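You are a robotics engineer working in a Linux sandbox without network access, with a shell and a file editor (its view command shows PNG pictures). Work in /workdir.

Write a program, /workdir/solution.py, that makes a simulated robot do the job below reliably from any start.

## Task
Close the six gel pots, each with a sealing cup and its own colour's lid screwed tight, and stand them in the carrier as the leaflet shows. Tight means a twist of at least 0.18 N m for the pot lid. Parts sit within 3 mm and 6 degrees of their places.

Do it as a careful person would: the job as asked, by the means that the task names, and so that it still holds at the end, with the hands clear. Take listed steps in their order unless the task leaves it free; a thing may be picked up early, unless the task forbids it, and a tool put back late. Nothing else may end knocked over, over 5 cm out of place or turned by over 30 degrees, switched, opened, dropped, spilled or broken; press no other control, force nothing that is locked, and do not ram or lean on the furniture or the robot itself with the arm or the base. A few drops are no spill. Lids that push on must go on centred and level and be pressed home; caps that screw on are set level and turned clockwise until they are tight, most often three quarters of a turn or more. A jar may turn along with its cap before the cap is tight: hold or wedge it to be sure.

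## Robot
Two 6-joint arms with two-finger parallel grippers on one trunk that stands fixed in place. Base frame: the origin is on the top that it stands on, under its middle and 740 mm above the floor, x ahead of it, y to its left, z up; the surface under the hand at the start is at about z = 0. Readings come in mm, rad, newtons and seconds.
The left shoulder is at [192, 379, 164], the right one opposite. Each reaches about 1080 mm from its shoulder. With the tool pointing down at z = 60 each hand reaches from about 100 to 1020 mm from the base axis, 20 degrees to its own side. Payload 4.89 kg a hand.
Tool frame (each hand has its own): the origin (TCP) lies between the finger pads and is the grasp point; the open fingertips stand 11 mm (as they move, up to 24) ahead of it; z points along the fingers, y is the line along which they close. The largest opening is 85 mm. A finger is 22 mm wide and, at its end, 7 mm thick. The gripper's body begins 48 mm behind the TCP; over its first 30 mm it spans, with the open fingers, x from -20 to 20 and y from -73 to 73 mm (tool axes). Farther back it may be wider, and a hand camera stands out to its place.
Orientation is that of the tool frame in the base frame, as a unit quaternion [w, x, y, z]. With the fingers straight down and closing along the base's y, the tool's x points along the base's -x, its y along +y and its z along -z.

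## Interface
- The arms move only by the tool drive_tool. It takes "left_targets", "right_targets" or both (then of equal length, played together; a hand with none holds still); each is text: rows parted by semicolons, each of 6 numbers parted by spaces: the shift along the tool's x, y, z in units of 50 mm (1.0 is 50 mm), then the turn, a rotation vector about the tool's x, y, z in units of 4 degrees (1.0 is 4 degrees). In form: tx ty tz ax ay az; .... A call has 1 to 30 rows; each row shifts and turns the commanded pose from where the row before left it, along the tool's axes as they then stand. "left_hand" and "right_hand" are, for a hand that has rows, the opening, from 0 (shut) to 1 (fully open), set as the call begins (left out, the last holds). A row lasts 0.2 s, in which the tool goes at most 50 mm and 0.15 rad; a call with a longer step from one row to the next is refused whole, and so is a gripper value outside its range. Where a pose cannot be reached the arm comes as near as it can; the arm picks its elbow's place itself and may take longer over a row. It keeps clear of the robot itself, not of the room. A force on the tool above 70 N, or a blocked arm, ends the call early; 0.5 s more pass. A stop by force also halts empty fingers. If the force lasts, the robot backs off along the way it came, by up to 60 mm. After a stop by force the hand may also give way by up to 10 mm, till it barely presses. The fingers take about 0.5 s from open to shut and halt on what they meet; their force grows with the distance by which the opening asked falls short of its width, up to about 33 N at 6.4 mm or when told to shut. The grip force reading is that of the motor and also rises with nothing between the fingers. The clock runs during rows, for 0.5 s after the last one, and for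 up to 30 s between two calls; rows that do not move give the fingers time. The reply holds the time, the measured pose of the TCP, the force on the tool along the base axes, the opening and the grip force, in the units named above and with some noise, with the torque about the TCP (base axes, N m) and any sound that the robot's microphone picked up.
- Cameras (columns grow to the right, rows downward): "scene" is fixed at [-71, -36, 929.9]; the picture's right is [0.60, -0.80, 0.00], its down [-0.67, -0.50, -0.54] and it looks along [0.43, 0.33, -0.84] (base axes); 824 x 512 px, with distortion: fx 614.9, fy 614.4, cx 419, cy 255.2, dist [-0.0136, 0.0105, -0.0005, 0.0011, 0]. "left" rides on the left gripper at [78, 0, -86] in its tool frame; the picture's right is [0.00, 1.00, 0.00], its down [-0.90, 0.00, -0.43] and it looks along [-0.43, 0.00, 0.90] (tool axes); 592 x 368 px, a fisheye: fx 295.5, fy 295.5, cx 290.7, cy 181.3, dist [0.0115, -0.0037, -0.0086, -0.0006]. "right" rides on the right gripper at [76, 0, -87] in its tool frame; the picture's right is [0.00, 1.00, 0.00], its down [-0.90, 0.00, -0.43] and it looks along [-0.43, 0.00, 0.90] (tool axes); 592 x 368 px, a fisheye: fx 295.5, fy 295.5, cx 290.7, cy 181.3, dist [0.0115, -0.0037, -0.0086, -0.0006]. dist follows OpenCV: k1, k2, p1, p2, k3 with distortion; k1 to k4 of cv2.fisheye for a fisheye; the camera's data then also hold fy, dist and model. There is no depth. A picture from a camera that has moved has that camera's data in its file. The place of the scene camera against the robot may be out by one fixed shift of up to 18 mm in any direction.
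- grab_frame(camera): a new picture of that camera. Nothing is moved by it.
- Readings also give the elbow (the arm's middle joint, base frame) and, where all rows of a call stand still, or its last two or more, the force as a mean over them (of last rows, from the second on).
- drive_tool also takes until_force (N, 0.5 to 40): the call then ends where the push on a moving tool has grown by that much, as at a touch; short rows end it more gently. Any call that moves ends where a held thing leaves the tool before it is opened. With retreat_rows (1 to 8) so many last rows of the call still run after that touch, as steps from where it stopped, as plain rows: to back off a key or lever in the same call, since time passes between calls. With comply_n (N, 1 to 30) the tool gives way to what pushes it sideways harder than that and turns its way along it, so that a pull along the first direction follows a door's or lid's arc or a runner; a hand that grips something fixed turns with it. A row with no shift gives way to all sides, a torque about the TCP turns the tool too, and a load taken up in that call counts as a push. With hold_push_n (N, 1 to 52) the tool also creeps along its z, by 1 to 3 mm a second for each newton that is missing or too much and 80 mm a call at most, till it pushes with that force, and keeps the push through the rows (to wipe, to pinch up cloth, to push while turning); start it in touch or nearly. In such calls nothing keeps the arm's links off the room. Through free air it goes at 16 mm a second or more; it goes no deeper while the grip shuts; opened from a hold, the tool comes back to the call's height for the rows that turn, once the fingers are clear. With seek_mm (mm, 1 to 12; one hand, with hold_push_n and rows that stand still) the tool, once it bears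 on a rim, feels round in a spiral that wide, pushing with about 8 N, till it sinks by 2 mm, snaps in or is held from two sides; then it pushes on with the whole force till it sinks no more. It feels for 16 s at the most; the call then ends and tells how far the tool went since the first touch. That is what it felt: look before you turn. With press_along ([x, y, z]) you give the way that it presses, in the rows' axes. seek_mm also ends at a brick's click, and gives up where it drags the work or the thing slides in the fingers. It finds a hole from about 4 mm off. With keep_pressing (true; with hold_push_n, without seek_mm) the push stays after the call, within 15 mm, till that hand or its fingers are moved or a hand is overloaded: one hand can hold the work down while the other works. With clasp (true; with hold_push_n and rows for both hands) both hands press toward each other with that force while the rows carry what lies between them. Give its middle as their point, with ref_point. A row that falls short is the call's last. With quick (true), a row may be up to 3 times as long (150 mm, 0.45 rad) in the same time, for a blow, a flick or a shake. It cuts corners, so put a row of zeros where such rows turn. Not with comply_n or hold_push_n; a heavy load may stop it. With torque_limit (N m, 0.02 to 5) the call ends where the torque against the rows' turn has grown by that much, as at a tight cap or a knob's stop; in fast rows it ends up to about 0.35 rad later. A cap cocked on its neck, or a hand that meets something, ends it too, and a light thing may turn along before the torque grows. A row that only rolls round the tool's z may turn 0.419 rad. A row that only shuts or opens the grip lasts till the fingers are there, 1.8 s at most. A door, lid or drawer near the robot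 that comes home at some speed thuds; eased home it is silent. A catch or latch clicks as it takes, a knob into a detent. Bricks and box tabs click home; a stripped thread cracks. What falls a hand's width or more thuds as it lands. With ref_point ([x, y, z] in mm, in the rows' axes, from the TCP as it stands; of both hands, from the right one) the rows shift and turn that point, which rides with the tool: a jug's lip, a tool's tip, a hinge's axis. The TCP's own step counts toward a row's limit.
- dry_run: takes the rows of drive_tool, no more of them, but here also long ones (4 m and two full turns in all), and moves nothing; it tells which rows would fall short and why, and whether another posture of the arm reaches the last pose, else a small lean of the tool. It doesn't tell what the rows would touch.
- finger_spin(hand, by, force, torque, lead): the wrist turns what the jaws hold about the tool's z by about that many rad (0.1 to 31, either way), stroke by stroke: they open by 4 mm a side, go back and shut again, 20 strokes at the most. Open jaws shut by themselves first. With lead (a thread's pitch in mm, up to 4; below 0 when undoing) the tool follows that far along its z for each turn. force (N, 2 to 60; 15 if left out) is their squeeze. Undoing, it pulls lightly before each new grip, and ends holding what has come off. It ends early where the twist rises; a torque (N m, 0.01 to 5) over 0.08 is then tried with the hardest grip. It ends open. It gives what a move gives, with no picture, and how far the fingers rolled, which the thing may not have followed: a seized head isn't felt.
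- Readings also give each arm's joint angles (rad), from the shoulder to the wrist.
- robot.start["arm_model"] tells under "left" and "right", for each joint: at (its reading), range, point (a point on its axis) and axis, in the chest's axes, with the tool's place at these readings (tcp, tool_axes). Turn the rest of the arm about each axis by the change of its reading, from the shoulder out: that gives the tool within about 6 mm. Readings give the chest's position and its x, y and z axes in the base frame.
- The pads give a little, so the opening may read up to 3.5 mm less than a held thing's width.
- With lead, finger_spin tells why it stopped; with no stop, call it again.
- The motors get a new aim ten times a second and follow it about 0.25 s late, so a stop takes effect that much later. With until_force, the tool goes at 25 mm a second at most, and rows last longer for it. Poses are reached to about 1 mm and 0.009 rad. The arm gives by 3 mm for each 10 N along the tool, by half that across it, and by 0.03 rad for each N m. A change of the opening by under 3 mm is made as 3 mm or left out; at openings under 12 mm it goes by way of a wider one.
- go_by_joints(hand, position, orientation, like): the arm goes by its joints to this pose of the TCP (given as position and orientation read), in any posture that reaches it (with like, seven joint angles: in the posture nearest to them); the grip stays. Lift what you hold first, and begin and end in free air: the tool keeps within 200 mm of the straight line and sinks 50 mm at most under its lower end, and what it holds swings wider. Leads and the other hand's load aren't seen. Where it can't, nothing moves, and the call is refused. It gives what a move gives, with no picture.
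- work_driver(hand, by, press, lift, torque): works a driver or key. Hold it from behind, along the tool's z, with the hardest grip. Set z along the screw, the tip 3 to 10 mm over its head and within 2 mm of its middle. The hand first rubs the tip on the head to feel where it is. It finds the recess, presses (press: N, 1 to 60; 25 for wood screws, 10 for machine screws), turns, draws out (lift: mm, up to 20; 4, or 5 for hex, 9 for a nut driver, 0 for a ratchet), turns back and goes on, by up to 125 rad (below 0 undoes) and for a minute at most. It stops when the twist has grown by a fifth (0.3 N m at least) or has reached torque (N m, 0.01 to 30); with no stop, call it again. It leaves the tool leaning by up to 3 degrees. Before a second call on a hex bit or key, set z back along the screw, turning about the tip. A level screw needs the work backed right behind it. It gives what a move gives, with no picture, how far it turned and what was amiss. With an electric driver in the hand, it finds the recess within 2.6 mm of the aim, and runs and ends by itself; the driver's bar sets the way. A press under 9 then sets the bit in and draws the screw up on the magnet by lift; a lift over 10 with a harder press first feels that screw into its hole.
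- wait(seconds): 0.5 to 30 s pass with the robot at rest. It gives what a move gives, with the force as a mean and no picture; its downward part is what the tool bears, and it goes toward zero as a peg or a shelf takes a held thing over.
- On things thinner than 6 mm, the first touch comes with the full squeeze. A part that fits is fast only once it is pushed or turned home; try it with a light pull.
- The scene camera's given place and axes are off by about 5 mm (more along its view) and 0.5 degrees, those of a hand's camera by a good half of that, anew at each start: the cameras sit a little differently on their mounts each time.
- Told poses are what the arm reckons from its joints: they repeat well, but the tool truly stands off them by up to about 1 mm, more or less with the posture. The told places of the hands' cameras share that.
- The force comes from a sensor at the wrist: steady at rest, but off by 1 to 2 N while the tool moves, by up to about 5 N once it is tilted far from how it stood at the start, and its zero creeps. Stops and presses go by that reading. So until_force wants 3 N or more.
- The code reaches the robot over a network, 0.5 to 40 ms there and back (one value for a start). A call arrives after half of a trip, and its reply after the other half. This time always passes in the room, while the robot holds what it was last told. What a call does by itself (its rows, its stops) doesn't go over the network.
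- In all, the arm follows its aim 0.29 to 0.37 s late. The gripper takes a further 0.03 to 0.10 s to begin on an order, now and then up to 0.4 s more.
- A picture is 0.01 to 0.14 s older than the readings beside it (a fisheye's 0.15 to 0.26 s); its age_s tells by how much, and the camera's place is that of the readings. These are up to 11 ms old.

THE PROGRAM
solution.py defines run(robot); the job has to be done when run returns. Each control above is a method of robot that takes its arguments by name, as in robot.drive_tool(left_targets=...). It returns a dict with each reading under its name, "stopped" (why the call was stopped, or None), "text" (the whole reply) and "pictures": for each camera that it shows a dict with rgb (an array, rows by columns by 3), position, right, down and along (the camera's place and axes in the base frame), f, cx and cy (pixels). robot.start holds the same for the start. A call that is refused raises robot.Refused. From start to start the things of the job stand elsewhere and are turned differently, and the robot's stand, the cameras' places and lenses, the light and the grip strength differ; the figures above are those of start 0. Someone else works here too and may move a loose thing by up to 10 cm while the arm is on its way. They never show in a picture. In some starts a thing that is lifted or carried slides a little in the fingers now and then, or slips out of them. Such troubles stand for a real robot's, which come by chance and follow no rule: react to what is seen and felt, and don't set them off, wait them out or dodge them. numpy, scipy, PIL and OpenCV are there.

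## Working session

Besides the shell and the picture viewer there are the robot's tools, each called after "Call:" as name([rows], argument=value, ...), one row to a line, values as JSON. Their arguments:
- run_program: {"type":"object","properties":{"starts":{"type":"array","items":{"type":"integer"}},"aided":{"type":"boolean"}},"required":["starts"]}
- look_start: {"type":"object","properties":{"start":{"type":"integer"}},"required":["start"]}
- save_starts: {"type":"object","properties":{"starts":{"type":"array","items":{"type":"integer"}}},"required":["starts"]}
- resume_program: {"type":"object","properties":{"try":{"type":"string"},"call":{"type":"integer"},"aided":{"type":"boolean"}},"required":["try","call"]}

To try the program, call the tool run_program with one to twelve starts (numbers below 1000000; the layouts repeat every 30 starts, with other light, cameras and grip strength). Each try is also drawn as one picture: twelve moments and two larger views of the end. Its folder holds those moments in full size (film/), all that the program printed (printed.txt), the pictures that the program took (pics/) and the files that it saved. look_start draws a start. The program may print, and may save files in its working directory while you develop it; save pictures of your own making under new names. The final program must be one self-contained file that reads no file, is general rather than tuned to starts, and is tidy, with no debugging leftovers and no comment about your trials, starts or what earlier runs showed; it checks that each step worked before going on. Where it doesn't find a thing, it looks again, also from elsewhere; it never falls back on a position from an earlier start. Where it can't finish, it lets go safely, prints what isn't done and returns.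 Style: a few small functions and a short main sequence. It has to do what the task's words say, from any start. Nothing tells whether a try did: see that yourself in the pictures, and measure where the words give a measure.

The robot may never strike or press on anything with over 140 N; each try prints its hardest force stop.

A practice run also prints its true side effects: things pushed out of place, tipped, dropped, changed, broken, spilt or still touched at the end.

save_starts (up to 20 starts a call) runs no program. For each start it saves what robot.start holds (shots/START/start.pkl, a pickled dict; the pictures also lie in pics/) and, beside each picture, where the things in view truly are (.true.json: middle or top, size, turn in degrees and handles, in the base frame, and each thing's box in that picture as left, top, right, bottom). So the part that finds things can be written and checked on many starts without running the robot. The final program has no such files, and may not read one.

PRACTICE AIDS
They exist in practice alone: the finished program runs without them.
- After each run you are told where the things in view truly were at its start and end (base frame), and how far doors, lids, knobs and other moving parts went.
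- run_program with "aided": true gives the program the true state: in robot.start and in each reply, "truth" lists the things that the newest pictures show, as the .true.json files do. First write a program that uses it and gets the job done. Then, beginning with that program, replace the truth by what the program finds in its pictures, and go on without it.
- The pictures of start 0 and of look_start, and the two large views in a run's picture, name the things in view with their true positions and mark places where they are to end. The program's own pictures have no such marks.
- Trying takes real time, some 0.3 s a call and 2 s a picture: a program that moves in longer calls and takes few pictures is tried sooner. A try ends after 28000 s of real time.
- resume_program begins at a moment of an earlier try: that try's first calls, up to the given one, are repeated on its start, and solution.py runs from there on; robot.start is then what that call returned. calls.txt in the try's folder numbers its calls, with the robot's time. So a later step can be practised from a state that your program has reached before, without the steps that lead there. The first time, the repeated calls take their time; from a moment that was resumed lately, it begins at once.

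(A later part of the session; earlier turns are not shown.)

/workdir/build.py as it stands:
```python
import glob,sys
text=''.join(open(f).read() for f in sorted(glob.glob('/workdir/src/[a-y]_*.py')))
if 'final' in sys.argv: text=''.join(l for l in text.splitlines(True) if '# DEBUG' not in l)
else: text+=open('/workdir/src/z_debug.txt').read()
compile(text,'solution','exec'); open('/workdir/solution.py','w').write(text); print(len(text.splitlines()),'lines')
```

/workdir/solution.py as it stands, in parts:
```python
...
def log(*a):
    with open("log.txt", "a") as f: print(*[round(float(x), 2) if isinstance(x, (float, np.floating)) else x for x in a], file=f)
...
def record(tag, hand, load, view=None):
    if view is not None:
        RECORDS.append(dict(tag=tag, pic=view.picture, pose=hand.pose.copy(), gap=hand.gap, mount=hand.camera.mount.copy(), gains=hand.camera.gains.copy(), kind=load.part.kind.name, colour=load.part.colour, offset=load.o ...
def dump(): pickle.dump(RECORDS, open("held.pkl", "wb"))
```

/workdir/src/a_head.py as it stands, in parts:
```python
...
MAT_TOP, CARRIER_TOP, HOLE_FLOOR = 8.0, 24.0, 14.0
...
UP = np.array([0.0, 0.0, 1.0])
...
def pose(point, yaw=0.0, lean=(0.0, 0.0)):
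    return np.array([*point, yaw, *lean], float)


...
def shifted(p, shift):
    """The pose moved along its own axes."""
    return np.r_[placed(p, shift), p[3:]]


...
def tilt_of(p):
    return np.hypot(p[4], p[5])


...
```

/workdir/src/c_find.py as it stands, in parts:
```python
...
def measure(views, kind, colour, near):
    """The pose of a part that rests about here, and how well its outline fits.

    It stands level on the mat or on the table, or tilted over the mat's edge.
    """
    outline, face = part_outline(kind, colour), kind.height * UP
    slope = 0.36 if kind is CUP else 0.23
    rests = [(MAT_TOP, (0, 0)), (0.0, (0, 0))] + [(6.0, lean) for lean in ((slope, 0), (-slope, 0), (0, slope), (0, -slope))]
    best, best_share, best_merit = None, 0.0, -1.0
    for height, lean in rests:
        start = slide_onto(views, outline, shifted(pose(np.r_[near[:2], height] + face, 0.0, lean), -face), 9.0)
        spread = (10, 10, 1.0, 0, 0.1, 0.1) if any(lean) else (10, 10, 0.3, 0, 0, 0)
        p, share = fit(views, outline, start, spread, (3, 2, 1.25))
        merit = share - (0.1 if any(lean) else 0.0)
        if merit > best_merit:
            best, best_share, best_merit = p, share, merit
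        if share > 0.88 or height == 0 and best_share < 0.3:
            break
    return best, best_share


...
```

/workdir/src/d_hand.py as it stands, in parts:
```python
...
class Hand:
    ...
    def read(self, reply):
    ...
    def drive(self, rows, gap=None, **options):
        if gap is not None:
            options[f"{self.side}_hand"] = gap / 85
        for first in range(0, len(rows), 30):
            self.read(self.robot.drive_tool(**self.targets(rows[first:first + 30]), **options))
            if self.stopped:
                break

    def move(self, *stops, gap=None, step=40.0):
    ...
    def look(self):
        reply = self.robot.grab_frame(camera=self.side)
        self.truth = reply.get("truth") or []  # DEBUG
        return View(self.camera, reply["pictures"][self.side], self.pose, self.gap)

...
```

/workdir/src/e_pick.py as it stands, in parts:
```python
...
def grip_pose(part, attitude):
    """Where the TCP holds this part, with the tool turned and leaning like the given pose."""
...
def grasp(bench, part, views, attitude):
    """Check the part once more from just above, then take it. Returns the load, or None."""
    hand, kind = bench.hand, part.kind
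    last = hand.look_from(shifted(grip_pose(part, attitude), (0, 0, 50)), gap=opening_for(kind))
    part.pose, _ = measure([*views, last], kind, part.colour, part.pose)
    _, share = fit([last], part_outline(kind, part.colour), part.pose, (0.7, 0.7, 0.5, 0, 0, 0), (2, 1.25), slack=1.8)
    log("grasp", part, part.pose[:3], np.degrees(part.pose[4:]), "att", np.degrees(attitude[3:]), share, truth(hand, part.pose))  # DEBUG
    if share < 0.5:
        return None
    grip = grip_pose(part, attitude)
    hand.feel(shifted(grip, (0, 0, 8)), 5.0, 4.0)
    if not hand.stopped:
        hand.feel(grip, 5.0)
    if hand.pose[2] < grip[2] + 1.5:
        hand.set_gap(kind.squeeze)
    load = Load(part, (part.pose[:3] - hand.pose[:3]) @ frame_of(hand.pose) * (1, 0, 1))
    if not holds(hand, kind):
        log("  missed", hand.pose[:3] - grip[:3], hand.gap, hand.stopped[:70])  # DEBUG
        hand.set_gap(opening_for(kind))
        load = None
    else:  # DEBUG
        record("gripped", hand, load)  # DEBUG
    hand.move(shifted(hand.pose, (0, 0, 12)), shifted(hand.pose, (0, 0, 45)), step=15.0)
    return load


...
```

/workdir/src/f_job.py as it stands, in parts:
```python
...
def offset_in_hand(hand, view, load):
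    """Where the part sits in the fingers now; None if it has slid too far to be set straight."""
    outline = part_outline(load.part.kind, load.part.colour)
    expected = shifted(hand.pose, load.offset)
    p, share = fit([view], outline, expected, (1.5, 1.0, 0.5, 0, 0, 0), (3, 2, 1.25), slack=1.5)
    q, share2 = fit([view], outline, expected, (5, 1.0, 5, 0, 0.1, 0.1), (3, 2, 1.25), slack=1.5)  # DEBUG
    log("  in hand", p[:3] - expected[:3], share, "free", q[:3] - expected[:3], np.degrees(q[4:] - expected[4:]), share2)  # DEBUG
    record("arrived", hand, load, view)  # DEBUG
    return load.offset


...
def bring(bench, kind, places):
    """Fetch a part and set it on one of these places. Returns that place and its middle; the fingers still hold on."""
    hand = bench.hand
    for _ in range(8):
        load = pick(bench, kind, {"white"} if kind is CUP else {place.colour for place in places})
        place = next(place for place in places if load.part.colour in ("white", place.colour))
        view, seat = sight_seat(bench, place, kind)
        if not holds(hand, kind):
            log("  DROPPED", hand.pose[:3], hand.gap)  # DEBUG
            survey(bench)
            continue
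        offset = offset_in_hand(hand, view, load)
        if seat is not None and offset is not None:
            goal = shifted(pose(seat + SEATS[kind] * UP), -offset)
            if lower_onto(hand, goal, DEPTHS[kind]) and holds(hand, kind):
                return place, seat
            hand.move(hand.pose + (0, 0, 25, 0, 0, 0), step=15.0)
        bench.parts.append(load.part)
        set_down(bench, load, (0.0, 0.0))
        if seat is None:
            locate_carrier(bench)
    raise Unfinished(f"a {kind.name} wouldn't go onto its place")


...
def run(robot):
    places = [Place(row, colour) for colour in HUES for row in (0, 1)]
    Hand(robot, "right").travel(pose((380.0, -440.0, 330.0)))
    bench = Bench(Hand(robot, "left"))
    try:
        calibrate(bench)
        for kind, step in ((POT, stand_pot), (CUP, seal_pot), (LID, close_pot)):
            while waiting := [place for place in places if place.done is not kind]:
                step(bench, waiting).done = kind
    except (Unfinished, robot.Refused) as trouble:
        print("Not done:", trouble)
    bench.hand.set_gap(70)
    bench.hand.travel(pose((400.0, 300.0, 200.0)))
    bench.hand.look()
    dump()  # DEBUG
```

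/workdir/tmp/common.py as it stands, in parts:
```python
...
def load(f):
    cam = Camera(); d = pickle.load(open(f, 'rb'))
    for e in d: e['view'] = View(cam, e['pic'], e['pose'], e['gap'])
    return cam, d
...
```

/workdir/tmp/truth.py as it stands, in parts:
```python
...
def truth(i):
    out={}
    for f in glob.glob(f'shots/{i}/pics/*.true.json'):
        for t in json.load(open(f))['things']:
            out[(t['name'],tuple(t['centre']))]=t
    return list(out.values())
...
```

```bash
cd /workdir && cat runs/019_start0/printed.txt; cut -c1-230 runs/019_start0/log.txt
```

```text
calib [368.7 299.4  24.   -0. ] 1.0 [ 0.4  5.5 -4. ] [-0.6  0.  -0.5]
survey [6, 6, 6]
grasp lime pot [374.7 479.3   8.8] [0. 0.] att [-45.   0.   0.] 0.96 pot[375. 480.  26.]
  seat lime pot in the far row [414.6 299.6] -hole [-0.1 -0. ] shares 0.96 0.92 
  in hand [-1.3 -0.3  0.8] 0.92 free [-2.9  0.4  2.5] [1.3 0.7] 0.89
  lowered [-0.2 -0.   0.8] [0.8 0.2 0.9] d): the force on the tool changed by as muc
grasp peach pot [374.9 549.3   8.4] [0. 0.] att [-45.   0.   0.] 0.98 pot[375. 550.  26.]
  seat peach pot in the far row [414.4 377.6] -hole [-0.3 -0.1] shares 0.94 0.97 
  in hand [-2.  -0.6  0.6] 0.89 free [-2.6 -0.5  1.3] [0.  0.3] 0.89
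  lowered [0.6 0.3 7.7] [1.6 0.3 0.3] ): the force on the tool changed by as much
  sought [ 1.  -0.1  0.2] [0.4 1.  2.2] ): it sank and bears again, or is held from
grasp peach pot [474.5 535.2   9.2] [0. 0.] att [0. 0. 0.] 0.96 pot[475. 536.  26.]
  seat peach pot in the near row [336.6 377.7] -hole [-0.2 -0. ] shares 0.96 0.98 
  in hand [-0.4 -0.1  0.9] 0.92 free [-2.8 -0.1  3.3] [0.2 1.2] 0.89
  lowered [-0.5 -0.3  1.1] [0.8 0.  1.2] d): the force on the tool changed by as muc
grasp plum pot [375.4 619.6   7. ] [0. 0.] att [0. 0. 0.] 0.96 pot[375. 620.  26.]
  seat plum pot in the far row [414.  221.7] -hole [-0.3  0. ] shares 0.95 0.9 
  in hand [-0.4  0.1  0.8] 0.74 free [-7.3  0.7  7.9] [1.2 3.4] 0.81
  lowered [ 0.3  0.6 -1.2] [ 1.2 -0.1  0.8] d): the force on the tool changed by as muc
grasp lime pot [492.8 615.4   8.5] [0. 0.] att [0. 0. 0.] 0.96 pot[493. 616.  26.]
  seat lime pot in the near row [336.6 299.4] -hole [-0.2 -0.1] shares 0.97 0.95 
  in hand [ 0.  -0.1  0.2] 0.85 free [-4.6 -0.   4.9] [0.6 2.4] 0.89
  lowered [0.7 0.4 1. ] [0.2 0.1 1.1] d): the force on the tool changed by as muc
grasp plum pot [537.8 726.2   1.5] [0. 0.] att [0. 0. 0.] 0.96 pot[539. 727.  18.]
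  seat plum pot in the near row [336.6 221.7] -hole [-0.1  0.1] shares 0.96 0.88 
  in hand [-1.9  0.2  2.5] 0.76 free [-1.4 -0.3  2.6] [-3.3 -3.9] 0.74
  lowered [-0.  -0.1  8.4] [0.2 0.5 0.4] ): the force on the tool changed by as much
  sought [-0.2  0.1  1.4] [0.  0.5 1.1] ): it sank and bears again, or is held from
grasp white cup [205.4  42.9   7.8] [0. 0.] att [0. 0. 0.] 1.0 cup[206.  44.  12.]
  seat lime pot in the far row [413.3 300.4] -hole [-1.4  1.2] shares 1.0 0.83 pot[414. 300.  32.]
  in hand [ 0.1 -0.7  0.6] 0.94 free [ 0.3 -0.7  0.3] [ 0.2 -0.4] 0.94
  lowered [ 0.8 -0.1  3.1] [ 0.2 -0.3  1.2] d): the force on the tool changed by as muc
  cup touch [-0.2 -0.   3.7] 35.1
    pressed 15 [-0.8  0.1 15.3] [0.3 0.1 1.3] 35.9
    pressed 24 [-2.4 -0.7 23.2] [ 0.8 -0.4  0.1] 32.9
    pressed 33 [-1.1 -0.9 33. ] [ 0.9 -0.2 -0.2] 33.6
grasp white cup [284.4   5.9   7.8] [0. 0.] att [0. 0. 0.] 1.0 cup[285.   7.  12.]
  seat lime pot in the near row [337.4 300.8] -hole [0.2 1.3] shares 0.97 0.75 pot[338. 300.  32.]
  in hand [ 0.5 -0.5  0.5] 0.92 free [ 0.6 -0.6  0.3] [-0.3 -0.3] 0.92
  lowered [0.3 0.2 3.4] [ 0.3 -0.3  0.7] ): the force on the tool changed by as much
  cup touch [0.4 0.4 3.9] 35.5
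    pressed 15 [-1.8  0.  13.3] [1.1 0.  2.3] 35.9
    pressed 24 [-2.5  0.7 23.7] [1.  0.1 1.2] 32.9
    pressed 33 [-1.7 -0.9 32. ] [ 1.   0.5 -0. ] 33.2
grasp white cup [256.1 644.7   7.5] [0. 0.] att [0. 0. 0.] 1.0 cup[256. 645.  12.]
  seat plum pot in the far row [414.2 223.1] -hole [-1.1  1.8] shares 1.0 0.83 pot[415. 223.  32.]
  in hand [ 0.2 -0.5  0.7] 0.94 free [ 0.6 -0.5  0.2] [-0.3 -0.7] 0.93
  lowered [ 0.1 -0.1  2.9] [ 1.1 -0.2  1. ] d): the force on the tool changed by as muc
  cup touch [0.1 0.7 4. ] 35.5
    pressed 15 [-1.2  1.4 18.6] [ 1.1 -0.2  1.3] 33.2
    pressed 24 [-0.8 -0.7 23.4] [ 1.4 -0.1  1.2] 33.2
    pressed 33 [-1.1  0.9 33.9] [ 1.5  0.1 -0.1] 33.6
grasp white cup [225.9 481.4   8.4] [0. 0.] att [ 5.3 -1.3 13.9] 1.0 cup[226. 482.  12.]
  set down white cup [340.5 479.6] [ 0.5 -0.3  0.5] 44.5
grasp white cup [341.2 478.3   8. ] [0. 0.] att [0. 0. 0.] 1.0 cup[341. 479.  12.]
  seat plum pot in the near row [337.4 223.1] -hole [-0.   1.5] shares 0.97 0.74 pot[339. 222.  32.]
  in hand [-0.  -0.6 -0. ] 0.83 free [ 0.7 -0.6 -0.9] [ 0.4 -1.1] 0.82
  lowered [0.6 0.  5.4] [ 0.8 -0.9  0.8] ): the force on the tool changed by as much
  sought [-1.  -0.1  3. ] [2.  1.3 1.3] ): it sank and bears again, or is held from
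  cup touch [ 0.1 -0.3  5.7] 35.1
    pressed 15 [-1.5  1.  15.1] [ 0.9 -0.2  3.1] 37.2
    pressed 24 [-2.4  1.  22.5] [ 1.2 -0.3  3.5] 31.9
    pressed 33 [-2.2 -0.1 32.2] [ 1.5  0.1 -0. ] 32.5
    pressed 42 [-2.2  1.1 40.4] [ 1.6 -0.2 -0.2] 32.9
grasp white cup [220.1 565.7   8. ] [0. 0.] att [12.3 -3.  13.7] 1.0 cup[220. 566.  12.]
  set down white cup [341.  569.5] [ 0.1  0.6 -0.1] 45.6
grasp white cup [341.1 569.4   7.4] [0. 0.] att [0. 0. 0.] 1.0 cup[341. 570.  12.]
  seat peach pot in the far row [414.2 378.6] -hole [-1.3  0.9] shares 0.82 0.79 pot[415. 378.  32.]
  in hand [ 0.6 -0.5  0.4] 0.95 free [ 0.6 -0.5  0.5] [-0.4  0. ] 0.95
  lowered [ 0.6 -0.1  4.6] [0.6 0.3 0.6] ): the force on the tool changed by as much
  cup touch [0.4 0.  5.7] 35.1
    pressed 15 [-2.2  0.1 13.9] [0.8 0.  5.3] 35.5
    pressed 24 [-0.7 -1.  23.7] [1.4 0.6 3.4] 32.5
    pressed 33 [-1.1 -0.4 33.5] [ 1.6  0.3 -0.1] 32.9
    pressed 42 [-2.8 -1.  42. ] [ 1.9  0.2 -0.3] 33.6
grasp white cup [291.2 -75.5   5. ] [13.5 -0.1] att [90.  0.  0.] 1.0 cup[292. -75.   8.]t14
  set down white cup [339.9 479.9] [0.5 0.1 0.6] 45.6
grasp white cup [339.7 479.8   8.3] [0. 0.] att [0. 0. 0.] 1.0 cup[340. 480.  12.]
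  seat peach pot in the near row [337.4 378.7] -hole [-0.8  1. ] shares 0.89 0.79 pot[338. 378.  32.]
  in hand [ 0.5 -0.6  0.9] 0.86 free [ 1.3 -0.2 -0.1] [ 2.6 -1.3] 0.87
  lowered [-0.2  0.   4.4] [ 0.8 -0.3  0.9] ): the force on the tool changed by as much
  cup touch [0.1 0.  5.4] 35.5
    pressed 15 [-1.4  0.5 13.5] [0.9 1.3 3.4] 35.5
    pressed 24 [-1.1  0.2 24.4] [1.1 1.1 3.3] 32.9
    pressed 33 [-1.6 -0.8 33.4] [ 1.4  1.6 -0.4] 33.6
    pressed 42 [-2.  -0.2 41.1] [ 1.7  1.3 -0.6] 34.4
grasp plum lid [374.6 118.8   7.5] [0. 0.] att [-45.   0.   0.] 1.0 
  seat plum pot in the far row [416.8 222.4] -hole [0.7 1.2] shares 0.82 1.0 cup[417. 223.  47.] pot[417. 223.  32.]
  in hand [-0.5 -0.7  0. ] 0.89 free [-1.2 -0.6  0.8] [-0.3  0.6] 0.92
  lowered [ 0.3 -0.1 -0.4] [ 0.5 -0.2  0.3] ): the force on the tool changed by as much
    twist 8 0.12 by 240 at [ 0.8 -0.2 -2.2] [-1.1  1.4 11.6] 0.02 33.1  cup[418. 223.  47.]y-158 pot[418. 222.  32.]y-68
    twist 24 0.2 by 217 at [ 0.9 -1.3 -1.7] [-0.8  0.7  2.6] -0.05 32.5 d): the torque grew by the amount cup[417. 223.  47.]y-159 pot[417. 222.  32.]y-69
    twist 26 0.27 by 2 at [ 0.2  0.6 -0.1] [ 1.2 -1.5  2.5] -0.06 33.0 ): the torque grew by the amount  cup[417. 224.  47.]y-160 pot[417. 223.  32.]y-70
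grasp lime lid [488.3 128.1   8. ] [0. 0.] att [0. 0. 0.] 1.0 lid[489. 129.  15.]
  seat lime pot in the far row [416.9 300.4] -hole [0.7 0.4] shares 0.95 1.0 pot[417. 300.  32.] cup[417. 301.  47.]
  in hand [ 0.4 -0.4  0. ] 0.97 free [ 0.  -0.4  0.5] [-0.   0.4] 0.97
  lowered [-0.3 -0.6  0.3] [0.4 0.6 1.1] ): the force on the tool changed by as much
    twist 8 0.12 by 240 at [ 0.7 -0.2 -1.5] [ 0.  -2.1 12. ] 0.03 32.6  pot[417. 301.  32.]y-71 cup[418. 301.  47.]y-177 lid[417. 301.  49.]y69
    twist 24 0.2 by 216 at [ 1.8 -1.  -2. ] [0.7 0.1 1.9] -0.05 32.5 d): the torque grew by the amount pot[418. 300.  32.]y-72 cup[419. 301.  47.]y-177 lid[418. 300.  48.]y-147
    twist 24 0.27 by 1 at [ 0.2 -0.3  0.5] [ 0.6 -0.5  1.2] -0.06 33.1 ): the torque grew by the amount  pot[418. 300.  32.]y-72 cup[419. 300.  47.]y-177 lid[418. 300.  48.]y-147
grasp lime lid [374.5  48.9   7.9] [0. 0.] att [-45.   0.   0.] 1.0 lid[375.  50.  15.]
  seat lime pot in the near row [340.2 300. ] -hole [1.3 0.4] shares 0.95 1.0 cup[340. 301.  47.] pot[340. 300.  32.]
  in hand [-0.5 -0.7  0.2] 0.89 free [-1.2 -0.7  1. ] [-0.9  0.6] 0.84
  lowered [ 0.6  0.  -0.1] [0.7 0.4 1.1] ): the force on the tool changed by as much
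    twist 9 0.12 by 241 at [ 0.3 -0.8 -1.7] [-0.3 -1.5 11.5] 0.03 32.0  cup[340. 301.  47.]y-4 pot[340. 300.  32.]y160 lid[340. 300.  49.]y74
    twist 22 0.2 by 214 at [ 0.6 -0.5 -2. ] [-0.9 -0.2  2.7] -0.07 32.6 d): the torque grew by the amount cup[341. 300.  47.]y-3 pot[341. 300.  32.]y162 lid[341. 300.  48.]y-138
    twist 26 0.27 by 1 at [-0.1  0.   0.1] [ 0.9 -1.7  2. ] -0.05 32.1 ): the torque grew by the amount  cup[341. 300.  47.]y-2 pot[341. 300.  32.]y163 lid[341. 300.  48.]y-137
grasp peach lid [449.3  48.9   8.6] [0. 0.] att [0. 0. 0.] 1.0 lid[450.  50.  15.]
  seat peach pot in the far row [418.2 377.7] -hole [0.8 0.1] shares 0.76 1.0 pot[418. 378.  32.] cup[418. 378.  47.]
  in hand [-0.  -0.6  0.2] 0.97 free [-0.3 -0.5  0.5] [0.2 0.2] 0.95
  lowered [-0.3  0.1  5.7] [ 0.6 -0.1  1.2] ): the force on the tool changed by as much
  sought [-3.  -1.4  1.1] [0.5 1.2 1.7] ): it sank and bears again, or is held from
    twist 8 0.12 by 240 at [ 0.8  1.1 -0.9] [-2.8  4.1 14.1] 0.04 32.8  pot[419. 378.  32.]y-43 cup[419. 378.  47.]y-20 lid[419. 378.  49.]y31
    twist 24 0.2 by 213 at [ 1.7 -0.3 -1.4] [ 0.3 -1.2  1.7] -0.01 32.8 d): the torque grew by the amount pot[419. 378.  32.]y-44 cup[419. 379.  47.]y-21 lid[419. 378.  48.]y178
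    twist 24 0.27 by 1 at [ 0.9 -0.2 -0.3] [ 0.  -1.1  1.8] -0.07 33.1 ): the torque grew by the amount  pot[419. 378.  32.]y-44 cup[420. 378.  47.]y-21 lid[419. 378.  48.]y177
grasp peach lid [374.3 -21.    8.3] [0. 0.] att [0. 0. 0.] 1.0 lid[375. -20.  15.]
  seat peach pot in the near row [341.2 377.6] -hole [ 1.  -0.2] shares 0.86 1.0 pot[341. 377.  32.] cup[341. 378.  47.]
  in hand [-0.4 -0.2  1.1] 0.87 free [-0.7 -0.2  1.4] [-0.5  0.1] 0.87
  lowered [0.2 0.3 4.6] [0.9 0.3 1.1] ): the force on the tool changed by as much
  sought [-1.  -0.7 -0.4] [-0.5  0.7  1.2] ): it sank and bears again, or is held from
    twist 8 0.12 by 241 at [ 1.   1.1 -1.7] [-2.9  4.4 12.2] 0.02 32.8  pot[342. 378.  32.]y-21 cup[342. 379.  47.]y-81 lid[342. 378.  49.]y30
    twist 23 0.2 by 211 at [ 1.6  0.5 -2.1] [-0.2 -0.7  2.5] -0.03 32.4 d): the torque grew by the amount pot[342. 378.  32.]y-21 cup[342. 379.  47.]y-81 lid[342. 378.  48.]y179
    twist 26 0.27 by 1 at [-0.3  0.2 -0.3] [ 0.3 -0.2  2.2] -0.06 32.3 ): the torque grew by the amount  pot[343. 378.  32.]y-22 cup[343. 379.  47.]y-82 lid[343. 378.  48.]y178
grasp plum lid [526.8  15.1   6.4] [ 1.1 12.5] att [0. 0. 0.] 1.0 
  set down plum lid [459.9  14.1] [-0.5 -0.8  0.6] 52.1
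grasp plum lid [459.6  13.    8. ] [0. 0.] att [0. 0. 0.] 1.0 
  seat plum pot in the near row [340.9 222.8] -hole [0.4 0.6] shares 0.85 1.0 cup[341. 223.  47.] pot[341. 223.  32.]
  in hand [-0.1 -0.4  0.5] 0.87 free [-0.6 -0.3  1.3] [-0.3  0.8] 0.92
  lowered [ 0.5 -0.5  6.1] [0.8 0.4 1.2] ): the force on the tool changed by as much
  sought [-1.6 -1.2 -0.3] [ 2.5 -1.   6.8] 
    twist 9 0.12 by 241 at [ 1.1  1.2 -2.3] [-0.4  2.7 11.8] 0.01 33.1  cup[342. 223.  47.]y22 pot[342. 223.  32.]y139
    twist 22 0.2 by 209 at [ 0.8  0.2 -2. ] [-0.7 -0.3  2.2] -0.04 32.4 d): the torque grew by the amount cup[342. 223.  47.]y23 pot[342. 223.  32.]y140
    twist 26 0.27 by 1 at [-0.  -0.  -0.9] [ 0.1 -0.1  0.6] -0.02 31.8 ): the torque grew by the amount  cup[342. 223.  47.]y26 pot[342. 223.  32.]y143
```

View /workdir/runs/019_start0/film.png

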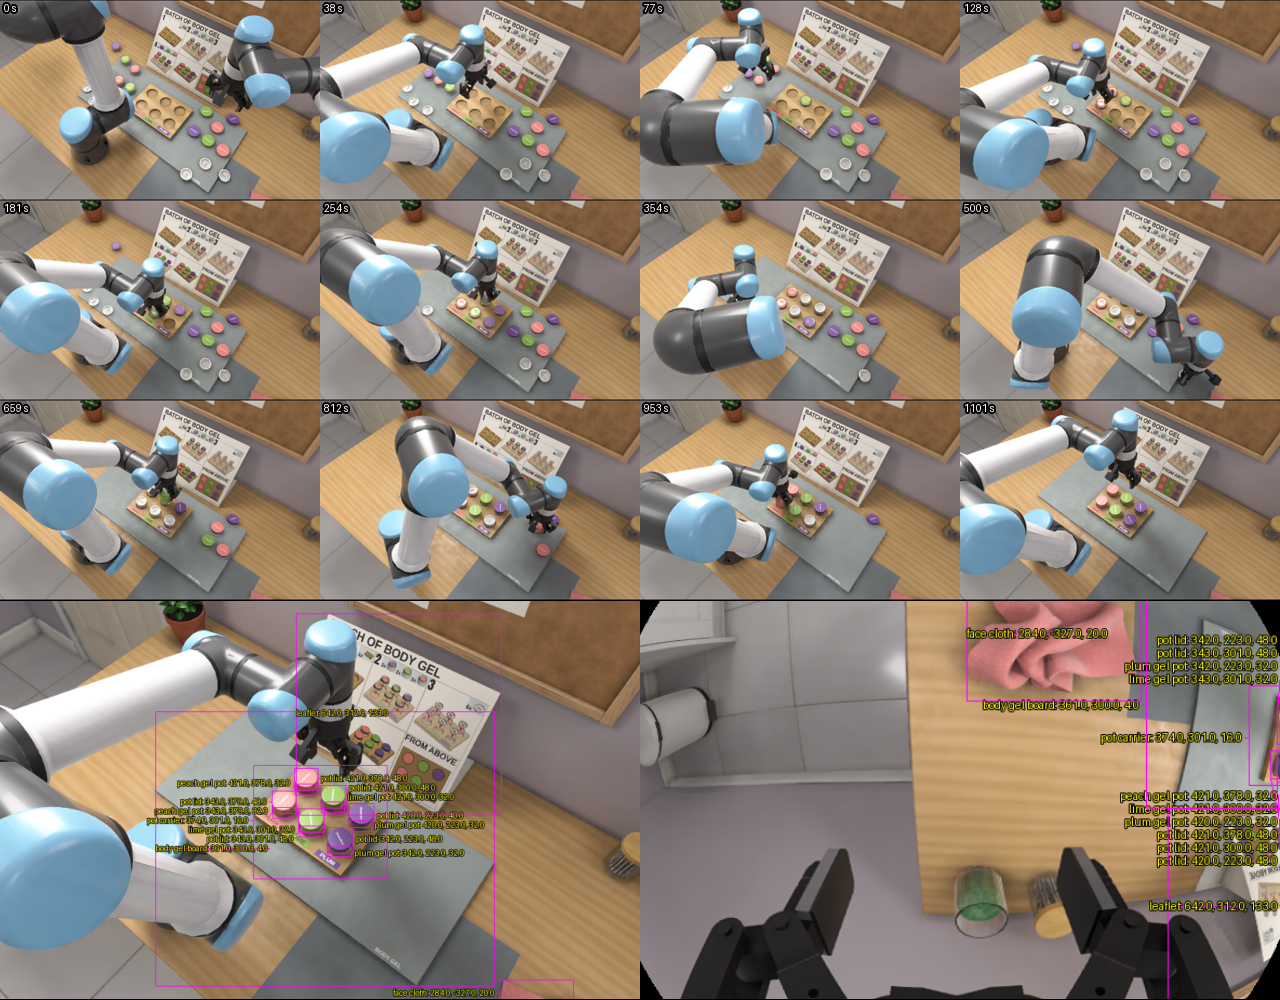

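```bash
cd /workdir && ls -la --time-style=full-iso runs/019_start0 | head -20; ls -la --time-style=full-iso runs/019_start0/pics | sed -n '4p;5p;$p'; ls runs/019_start0/pics | wc -l; ls -la --time-style=full-iso solution.py; head -5 runs/019_start0/calls.txt | cut -c1-200; tail -3 runs/019_start0/calls.txt | cut -c1-200; df -h . | tail -1
```

```text
total 13380
drwxr-xr-x  4 agent agent     4096 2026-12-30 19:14:51.540770908 +0000 .
drwxr-xr-x 27 agent agent     4096 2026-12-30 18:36:11.592699178 +0000 ..
-rw-r--r--  1 agent agent    15197 1970-01-01 00:00:00.000000000 +0000 calls.txt
drwxr-xr-x  2 agent agent     4096 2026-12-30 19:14:51.344770902 +0000 film
-rw-r--r--  1 agent agent  1783037 1970-01-01 00:00:00.000000000 +0000 film.png
-rw-r--r--  1 agent agent 11819301 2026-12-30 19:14:23.784770050 +0000 held.pkl
-rw-r--r--  1 agent agent    11351 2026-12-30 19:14:17.203592175 +0000 log.txt
drwxr-xr-x  2 agent agent    12288 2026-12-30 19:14:23.769363677 +0000 pics
-rw-r--r--  1 agent agent        0 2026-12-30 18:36:11.963677200 +0000 printed.txt
-rw-r--r--  1 agent agent    40896 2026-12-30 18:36:11.603688080 +0000 solution.py
-rw-r--r-- 1 agent agent    271 1970-01-01 00:00:00.000000000 +0000 000_left.json
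-rw-r--r-- 1 agent agent 280219 1970-01-01 00:00:00.000000000 +0000 000_left.png
-rw-r--r-- 1 agent agent 271816 1970-01-01 00:00:00.000000000 +0000 727_left.png
200
-rw-r--r-- 1 agent agent 40896 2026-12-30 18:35:56.816587390 +0000 solution.py
1 4.5 s drive_tool
2 7.4 s drive_tool
3 7.4 s grab_frame
4 9.4 s drive_tool
5 9.4 s grab_frame
667 1098.5 s drive_tool
668 1100.5 s drive_tool
669 1100.5 s grab_frame
/dev/vda        252G  2.1G   80G   3% /
```

```bash
cd /workdir && for d in runs/01[5-9]*; do echo $d $(stat -c %y $d/solution.py | cut -c12-19) $(stat -c %y $d/film | cut -c12-19) $(tail -1 $d/calls.txt); done; awk '{print $4}' runs/019_start0/calls.txt | sort | uniq -c
```

```text
runs/015_start0 14:41:09 14:42:15 73 81.4 s drive_tool
runs/016_start10 14:43:20 14:44:48 80 79.6 s drive_tool
runs/016_start21 14:43:20 14:44:47 80 79.4 s drive_tool
runs/016_start5 14:43:20 14:44:47 80 79.5 s drive_tool
runs/016_start9 14:43:20 14:44:51 80 80.6 s drive_tool
runs/017_start14 15:15:14 15:16:49 80 84.5 s drive_tool
runs/017_start16 15:15:02 15:16:33 80 79.5 s drive_tool
runs/017_start23 15:15:02 15:16:36 80 80.3 s drive_tool
runs/017_start24 15:15:01 15:16:36 80 83.7 s drive_tool
runs/017_start26 15:15:13 15:16:46 80 82.9 s drive_tool
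runs/017_start3 15:15:02 15:16:35 80 79.1 s drive_tool
runs/018_start0 18:35:07 18:35:22 3 7.4 s grab_frame
runs/019_start0 18:36:11 19:14:51 669 1100.5 s grab_frame
    550 drive_tool
     22 dry_run
     97 grab_frame
```

```bash
cd /workdir && cat tmp/common.py | head -60; cat > tmp/h1.py <<'E'
import sys,pickle; sys.path.insert(0,'/workdir')
import numpy as np, solution as S
for f in sys.argv[1:]:
    R=pickle.load(open(f,'rb'))
    for r in R:
        exp=S.shifted(r['pose'],r['offset']); K=dict(pot=S.POT,cup=S.CUP,lid=S.LID)[r['kind']]
        mid=exp[:3]+K.height/2*S.UP
        ts=[t for t in r['truth'] if 'centre' in t and np.linalg.norm(np.array(t['centre'])-mid)<25]
        print(r['kind'],r['colour'],r['offset'],round(r['gap'],1),[(t['name'][-3:],np.array(t['centre'])-mid,t['tilt']) for t in ts])
E
python tmp/h1.py runs/019_start0/held.pkl
```

```text
import pickle,glob,sys,time
import numpy as np
np.set_printoptions(precision=2, suppress=True, linewidth=170)
exec(''.join(open(f).read() for f in sorted(glob.glob('src/[a-c]_*.py'))))
FILES = sorted(glob.glob('runs/01[67]*/data.pkl'))
def load(f):
    cam = Camera(); d = pickle.load(open(f, 'rb'))
    for e in d: e['view'] = View(cam, e['pic'], e['pose'], e['gap'])
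    return cam, d
def kind_of(t): return POT if 'gel' in t['name'] else CUP if 'cup' in t['name'] else LID
import dataclasses
def calib(f):
    cam,d=load(f); vs=[e['view'] for e in d if e['tag']=='calib']
    p=np.array([369.5,200 if 'start10' in f else 300,24,0,0,0.])
    v=[e['view'] for e in d if e['tag']=='survey'][3]
    g=np.median(v.sample(placed(p,np.array([[(x,y,-16) for x in np.arange(-150,-100,5.)] for y in np.arange(-90,90,5.)])))[0].reshape(-1,3),0)
    cam.gains=(g.mean()/g).astype(np.float32)
    p,s=fit(vs,carrier_outline(['plum','lime','peach']),p,[20,20,0,.2,0,0],(8,5,3,2,1.25),[4,4,6,.01,.01,.01])
    return cam,d,p
def overlay(view,p,outline,size=116,zoom=2.25):
    c=view.pixels(placed(p,outline[:,:3])); m=c.mean(0)
    im=cv2.getRectSubPix(view.picture['rgb'],(size,size),(float(m[0]),float(m[1])))
    im=cv2.resize(im,None,fx=zoom,fy=zoom,interpolation=cv2.INTER_CUBIC)[...,::-1].copy()
    for u in (c-m+size/2)*zoom-.5: cv2.circle(im,(int(round(u[0])),int(round(u[1]))),0,(255,0,0),2)
    return im
def sheet(ims,cols,name='tmp/a.png'):
    ims=list(ims)
    while len(ims)%cols: ims.append(np.zeros_like(ims[0]))
    cv2.imwrite(name,np.vstack([np.hstack(ims[i:i+cols]) for i in range(0,len(ims),cols)]))
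pot lime [  0.4  -0.  -35. ] 50.0 [('pot', array([-0.4,  0.5, -0.5]), 0)]
pot peach [  0.5   0.  -35.8] 49.2 [('pot', array([-1.2,  0.5, -0.4]), 0)]
pot peach [  0.2  -0.  -34.4] 49.2 [('pot', array([ 0.5,  0.6, -1.7]), 0)]
pot plum [  0.    0.  -36.1] 49.6 [('pot', array([-0.3, -0. ,  1.2]), 0)]
pot lime [ -0.9  -0.  -35.9] 50.0 [('pot', array([ 0.3,  0.4, -1. ]), 0)]
pot plum [ -0.1   0.  -35.8] 49.6 [('pot', array([ 1.3,  0.3, -1.6]), 0)]
cup white [  0.   0. -26.] 45.2 [('cup', array([0.2, 0.5, 0.3]), 0)]
cup white [ -0.7   0.  -26.9] 45.6 [('cup', array([-0.1,  0.3, -0. ]), 0)]
cup white [ -0.1  -0.  -26.4] 45.2 [('cup', array([0.1, 0. , 0.9]), 0)]
cup white [  0.4  -0.  -26.4] 44.5 [('cup', array([ 0.6, -0.1,  0.3]), 1)]
cup white [  0.1  -0.  -25.7] 44.8 [('cup', array([0.3, 0.1, 0.9]), 1)]
cup white [ -0.3   0.  -26.1] 45.6 [('cup', array([-0.2,  0.2,  1. ]), 2)]
lid plum [  0.9   0.  -24.7] 52.1 []
lid lime [  0.6  -0.  -24.3] 52.1 [('lid', array([ 0.9, -0.1,  0.4]), 0)]
lid lime [ -0.2  -0.  -24.3] 52.1 [('lid', array([-0.5, -0.1,  0. ]), 0)]
lid peach [  0.2  -0.  -24. ] 52.4 [('lid', array([ 1.1,  0.4, -0.5]), 0)]
lid peach [  0.3   0.  -23.5] 52.4 [('lid', array([ 0.4, -0.2,  0. ]), 0)]
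lid plum [ -0.   -0.  -24.4] 52.1 []
```

```bash
cd /workdir && python - <<'E'
s=open('src/c_find.py').read()
s=s.replace("""        merit = share - (0.1 if any(lean) else 0.0)
""","""        merit = share - (0.1 if any(lean) else 0.0)
""")
open('src/c_find.py','w').write(s)
s=open('src/e_pick.py').read()
s=s.replace("""        record("gripped", hand, load)  # DEBUG""","""        record("gripped", hand, load, hand.look())  # DEBUG""")
s=s.replace("""    if share < 0.5:
        return None
    grip = grip_pose(part, attitude)
""","""    if share < 0.5:
        return None
    if tilt_of(part.pose) == 0:
        part.pose[2] = MAT_TOP * (part.pose[2] > MAT_TOP / 2)
    grip = grip_pose(part, attitude)
""")
open('src/e_pick.py','w').write(s)
s=open('src/f_job.py').read()
s=s.replace("""    record("arrived", hand, load, view)  # DEBUG
    return load.offset
""","""    log("    true", truth(hand, expected), "expected", expected[:3] + load.part.kind.height / 2 * UP, hand.gap)  # DEBUG
    record("arrived", hand, load, view)  # DEBUG
    return load.offset + (0, np.clip(p[1] - expected[1], -1, 1), 0)
""")
s=s.replace("""            log("  DROPPED", hand.pose[:3], hand.gap)  # DEBUG
""","""            log("  DROPPED", hand.pose[:3], hand.gap, [(t["name"][-3:], t["centre"], t["tilt"]) for t in hand.truth if "centre" in t])  # DEBUG
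""")
s=s.replace("""        print("Not done:", trouble)
""","""        print("Not done:", trouble)
    finally:  # DEBUG
        dump()  # DEBUG
""").replace("""    bench.hand.look()
    dump()  # DEBUG
""","""    bench.hand.look()
""")
open('src/f_job.py','w').write(s)
s=open('src/d_hand.py').read()
s=s.replace("""            if self.stopped:
                break
""","""            if self.stopped and not options or "left the tool" in self.stopped: log("  !stop", self.stopped[:110], self.pose[:3], self.gap)  # DEBUG
            if self.stopped:
                break
""")
open('src/d_hand.py','w').write(s)
E
python build.py
```

```text
891 lines
```

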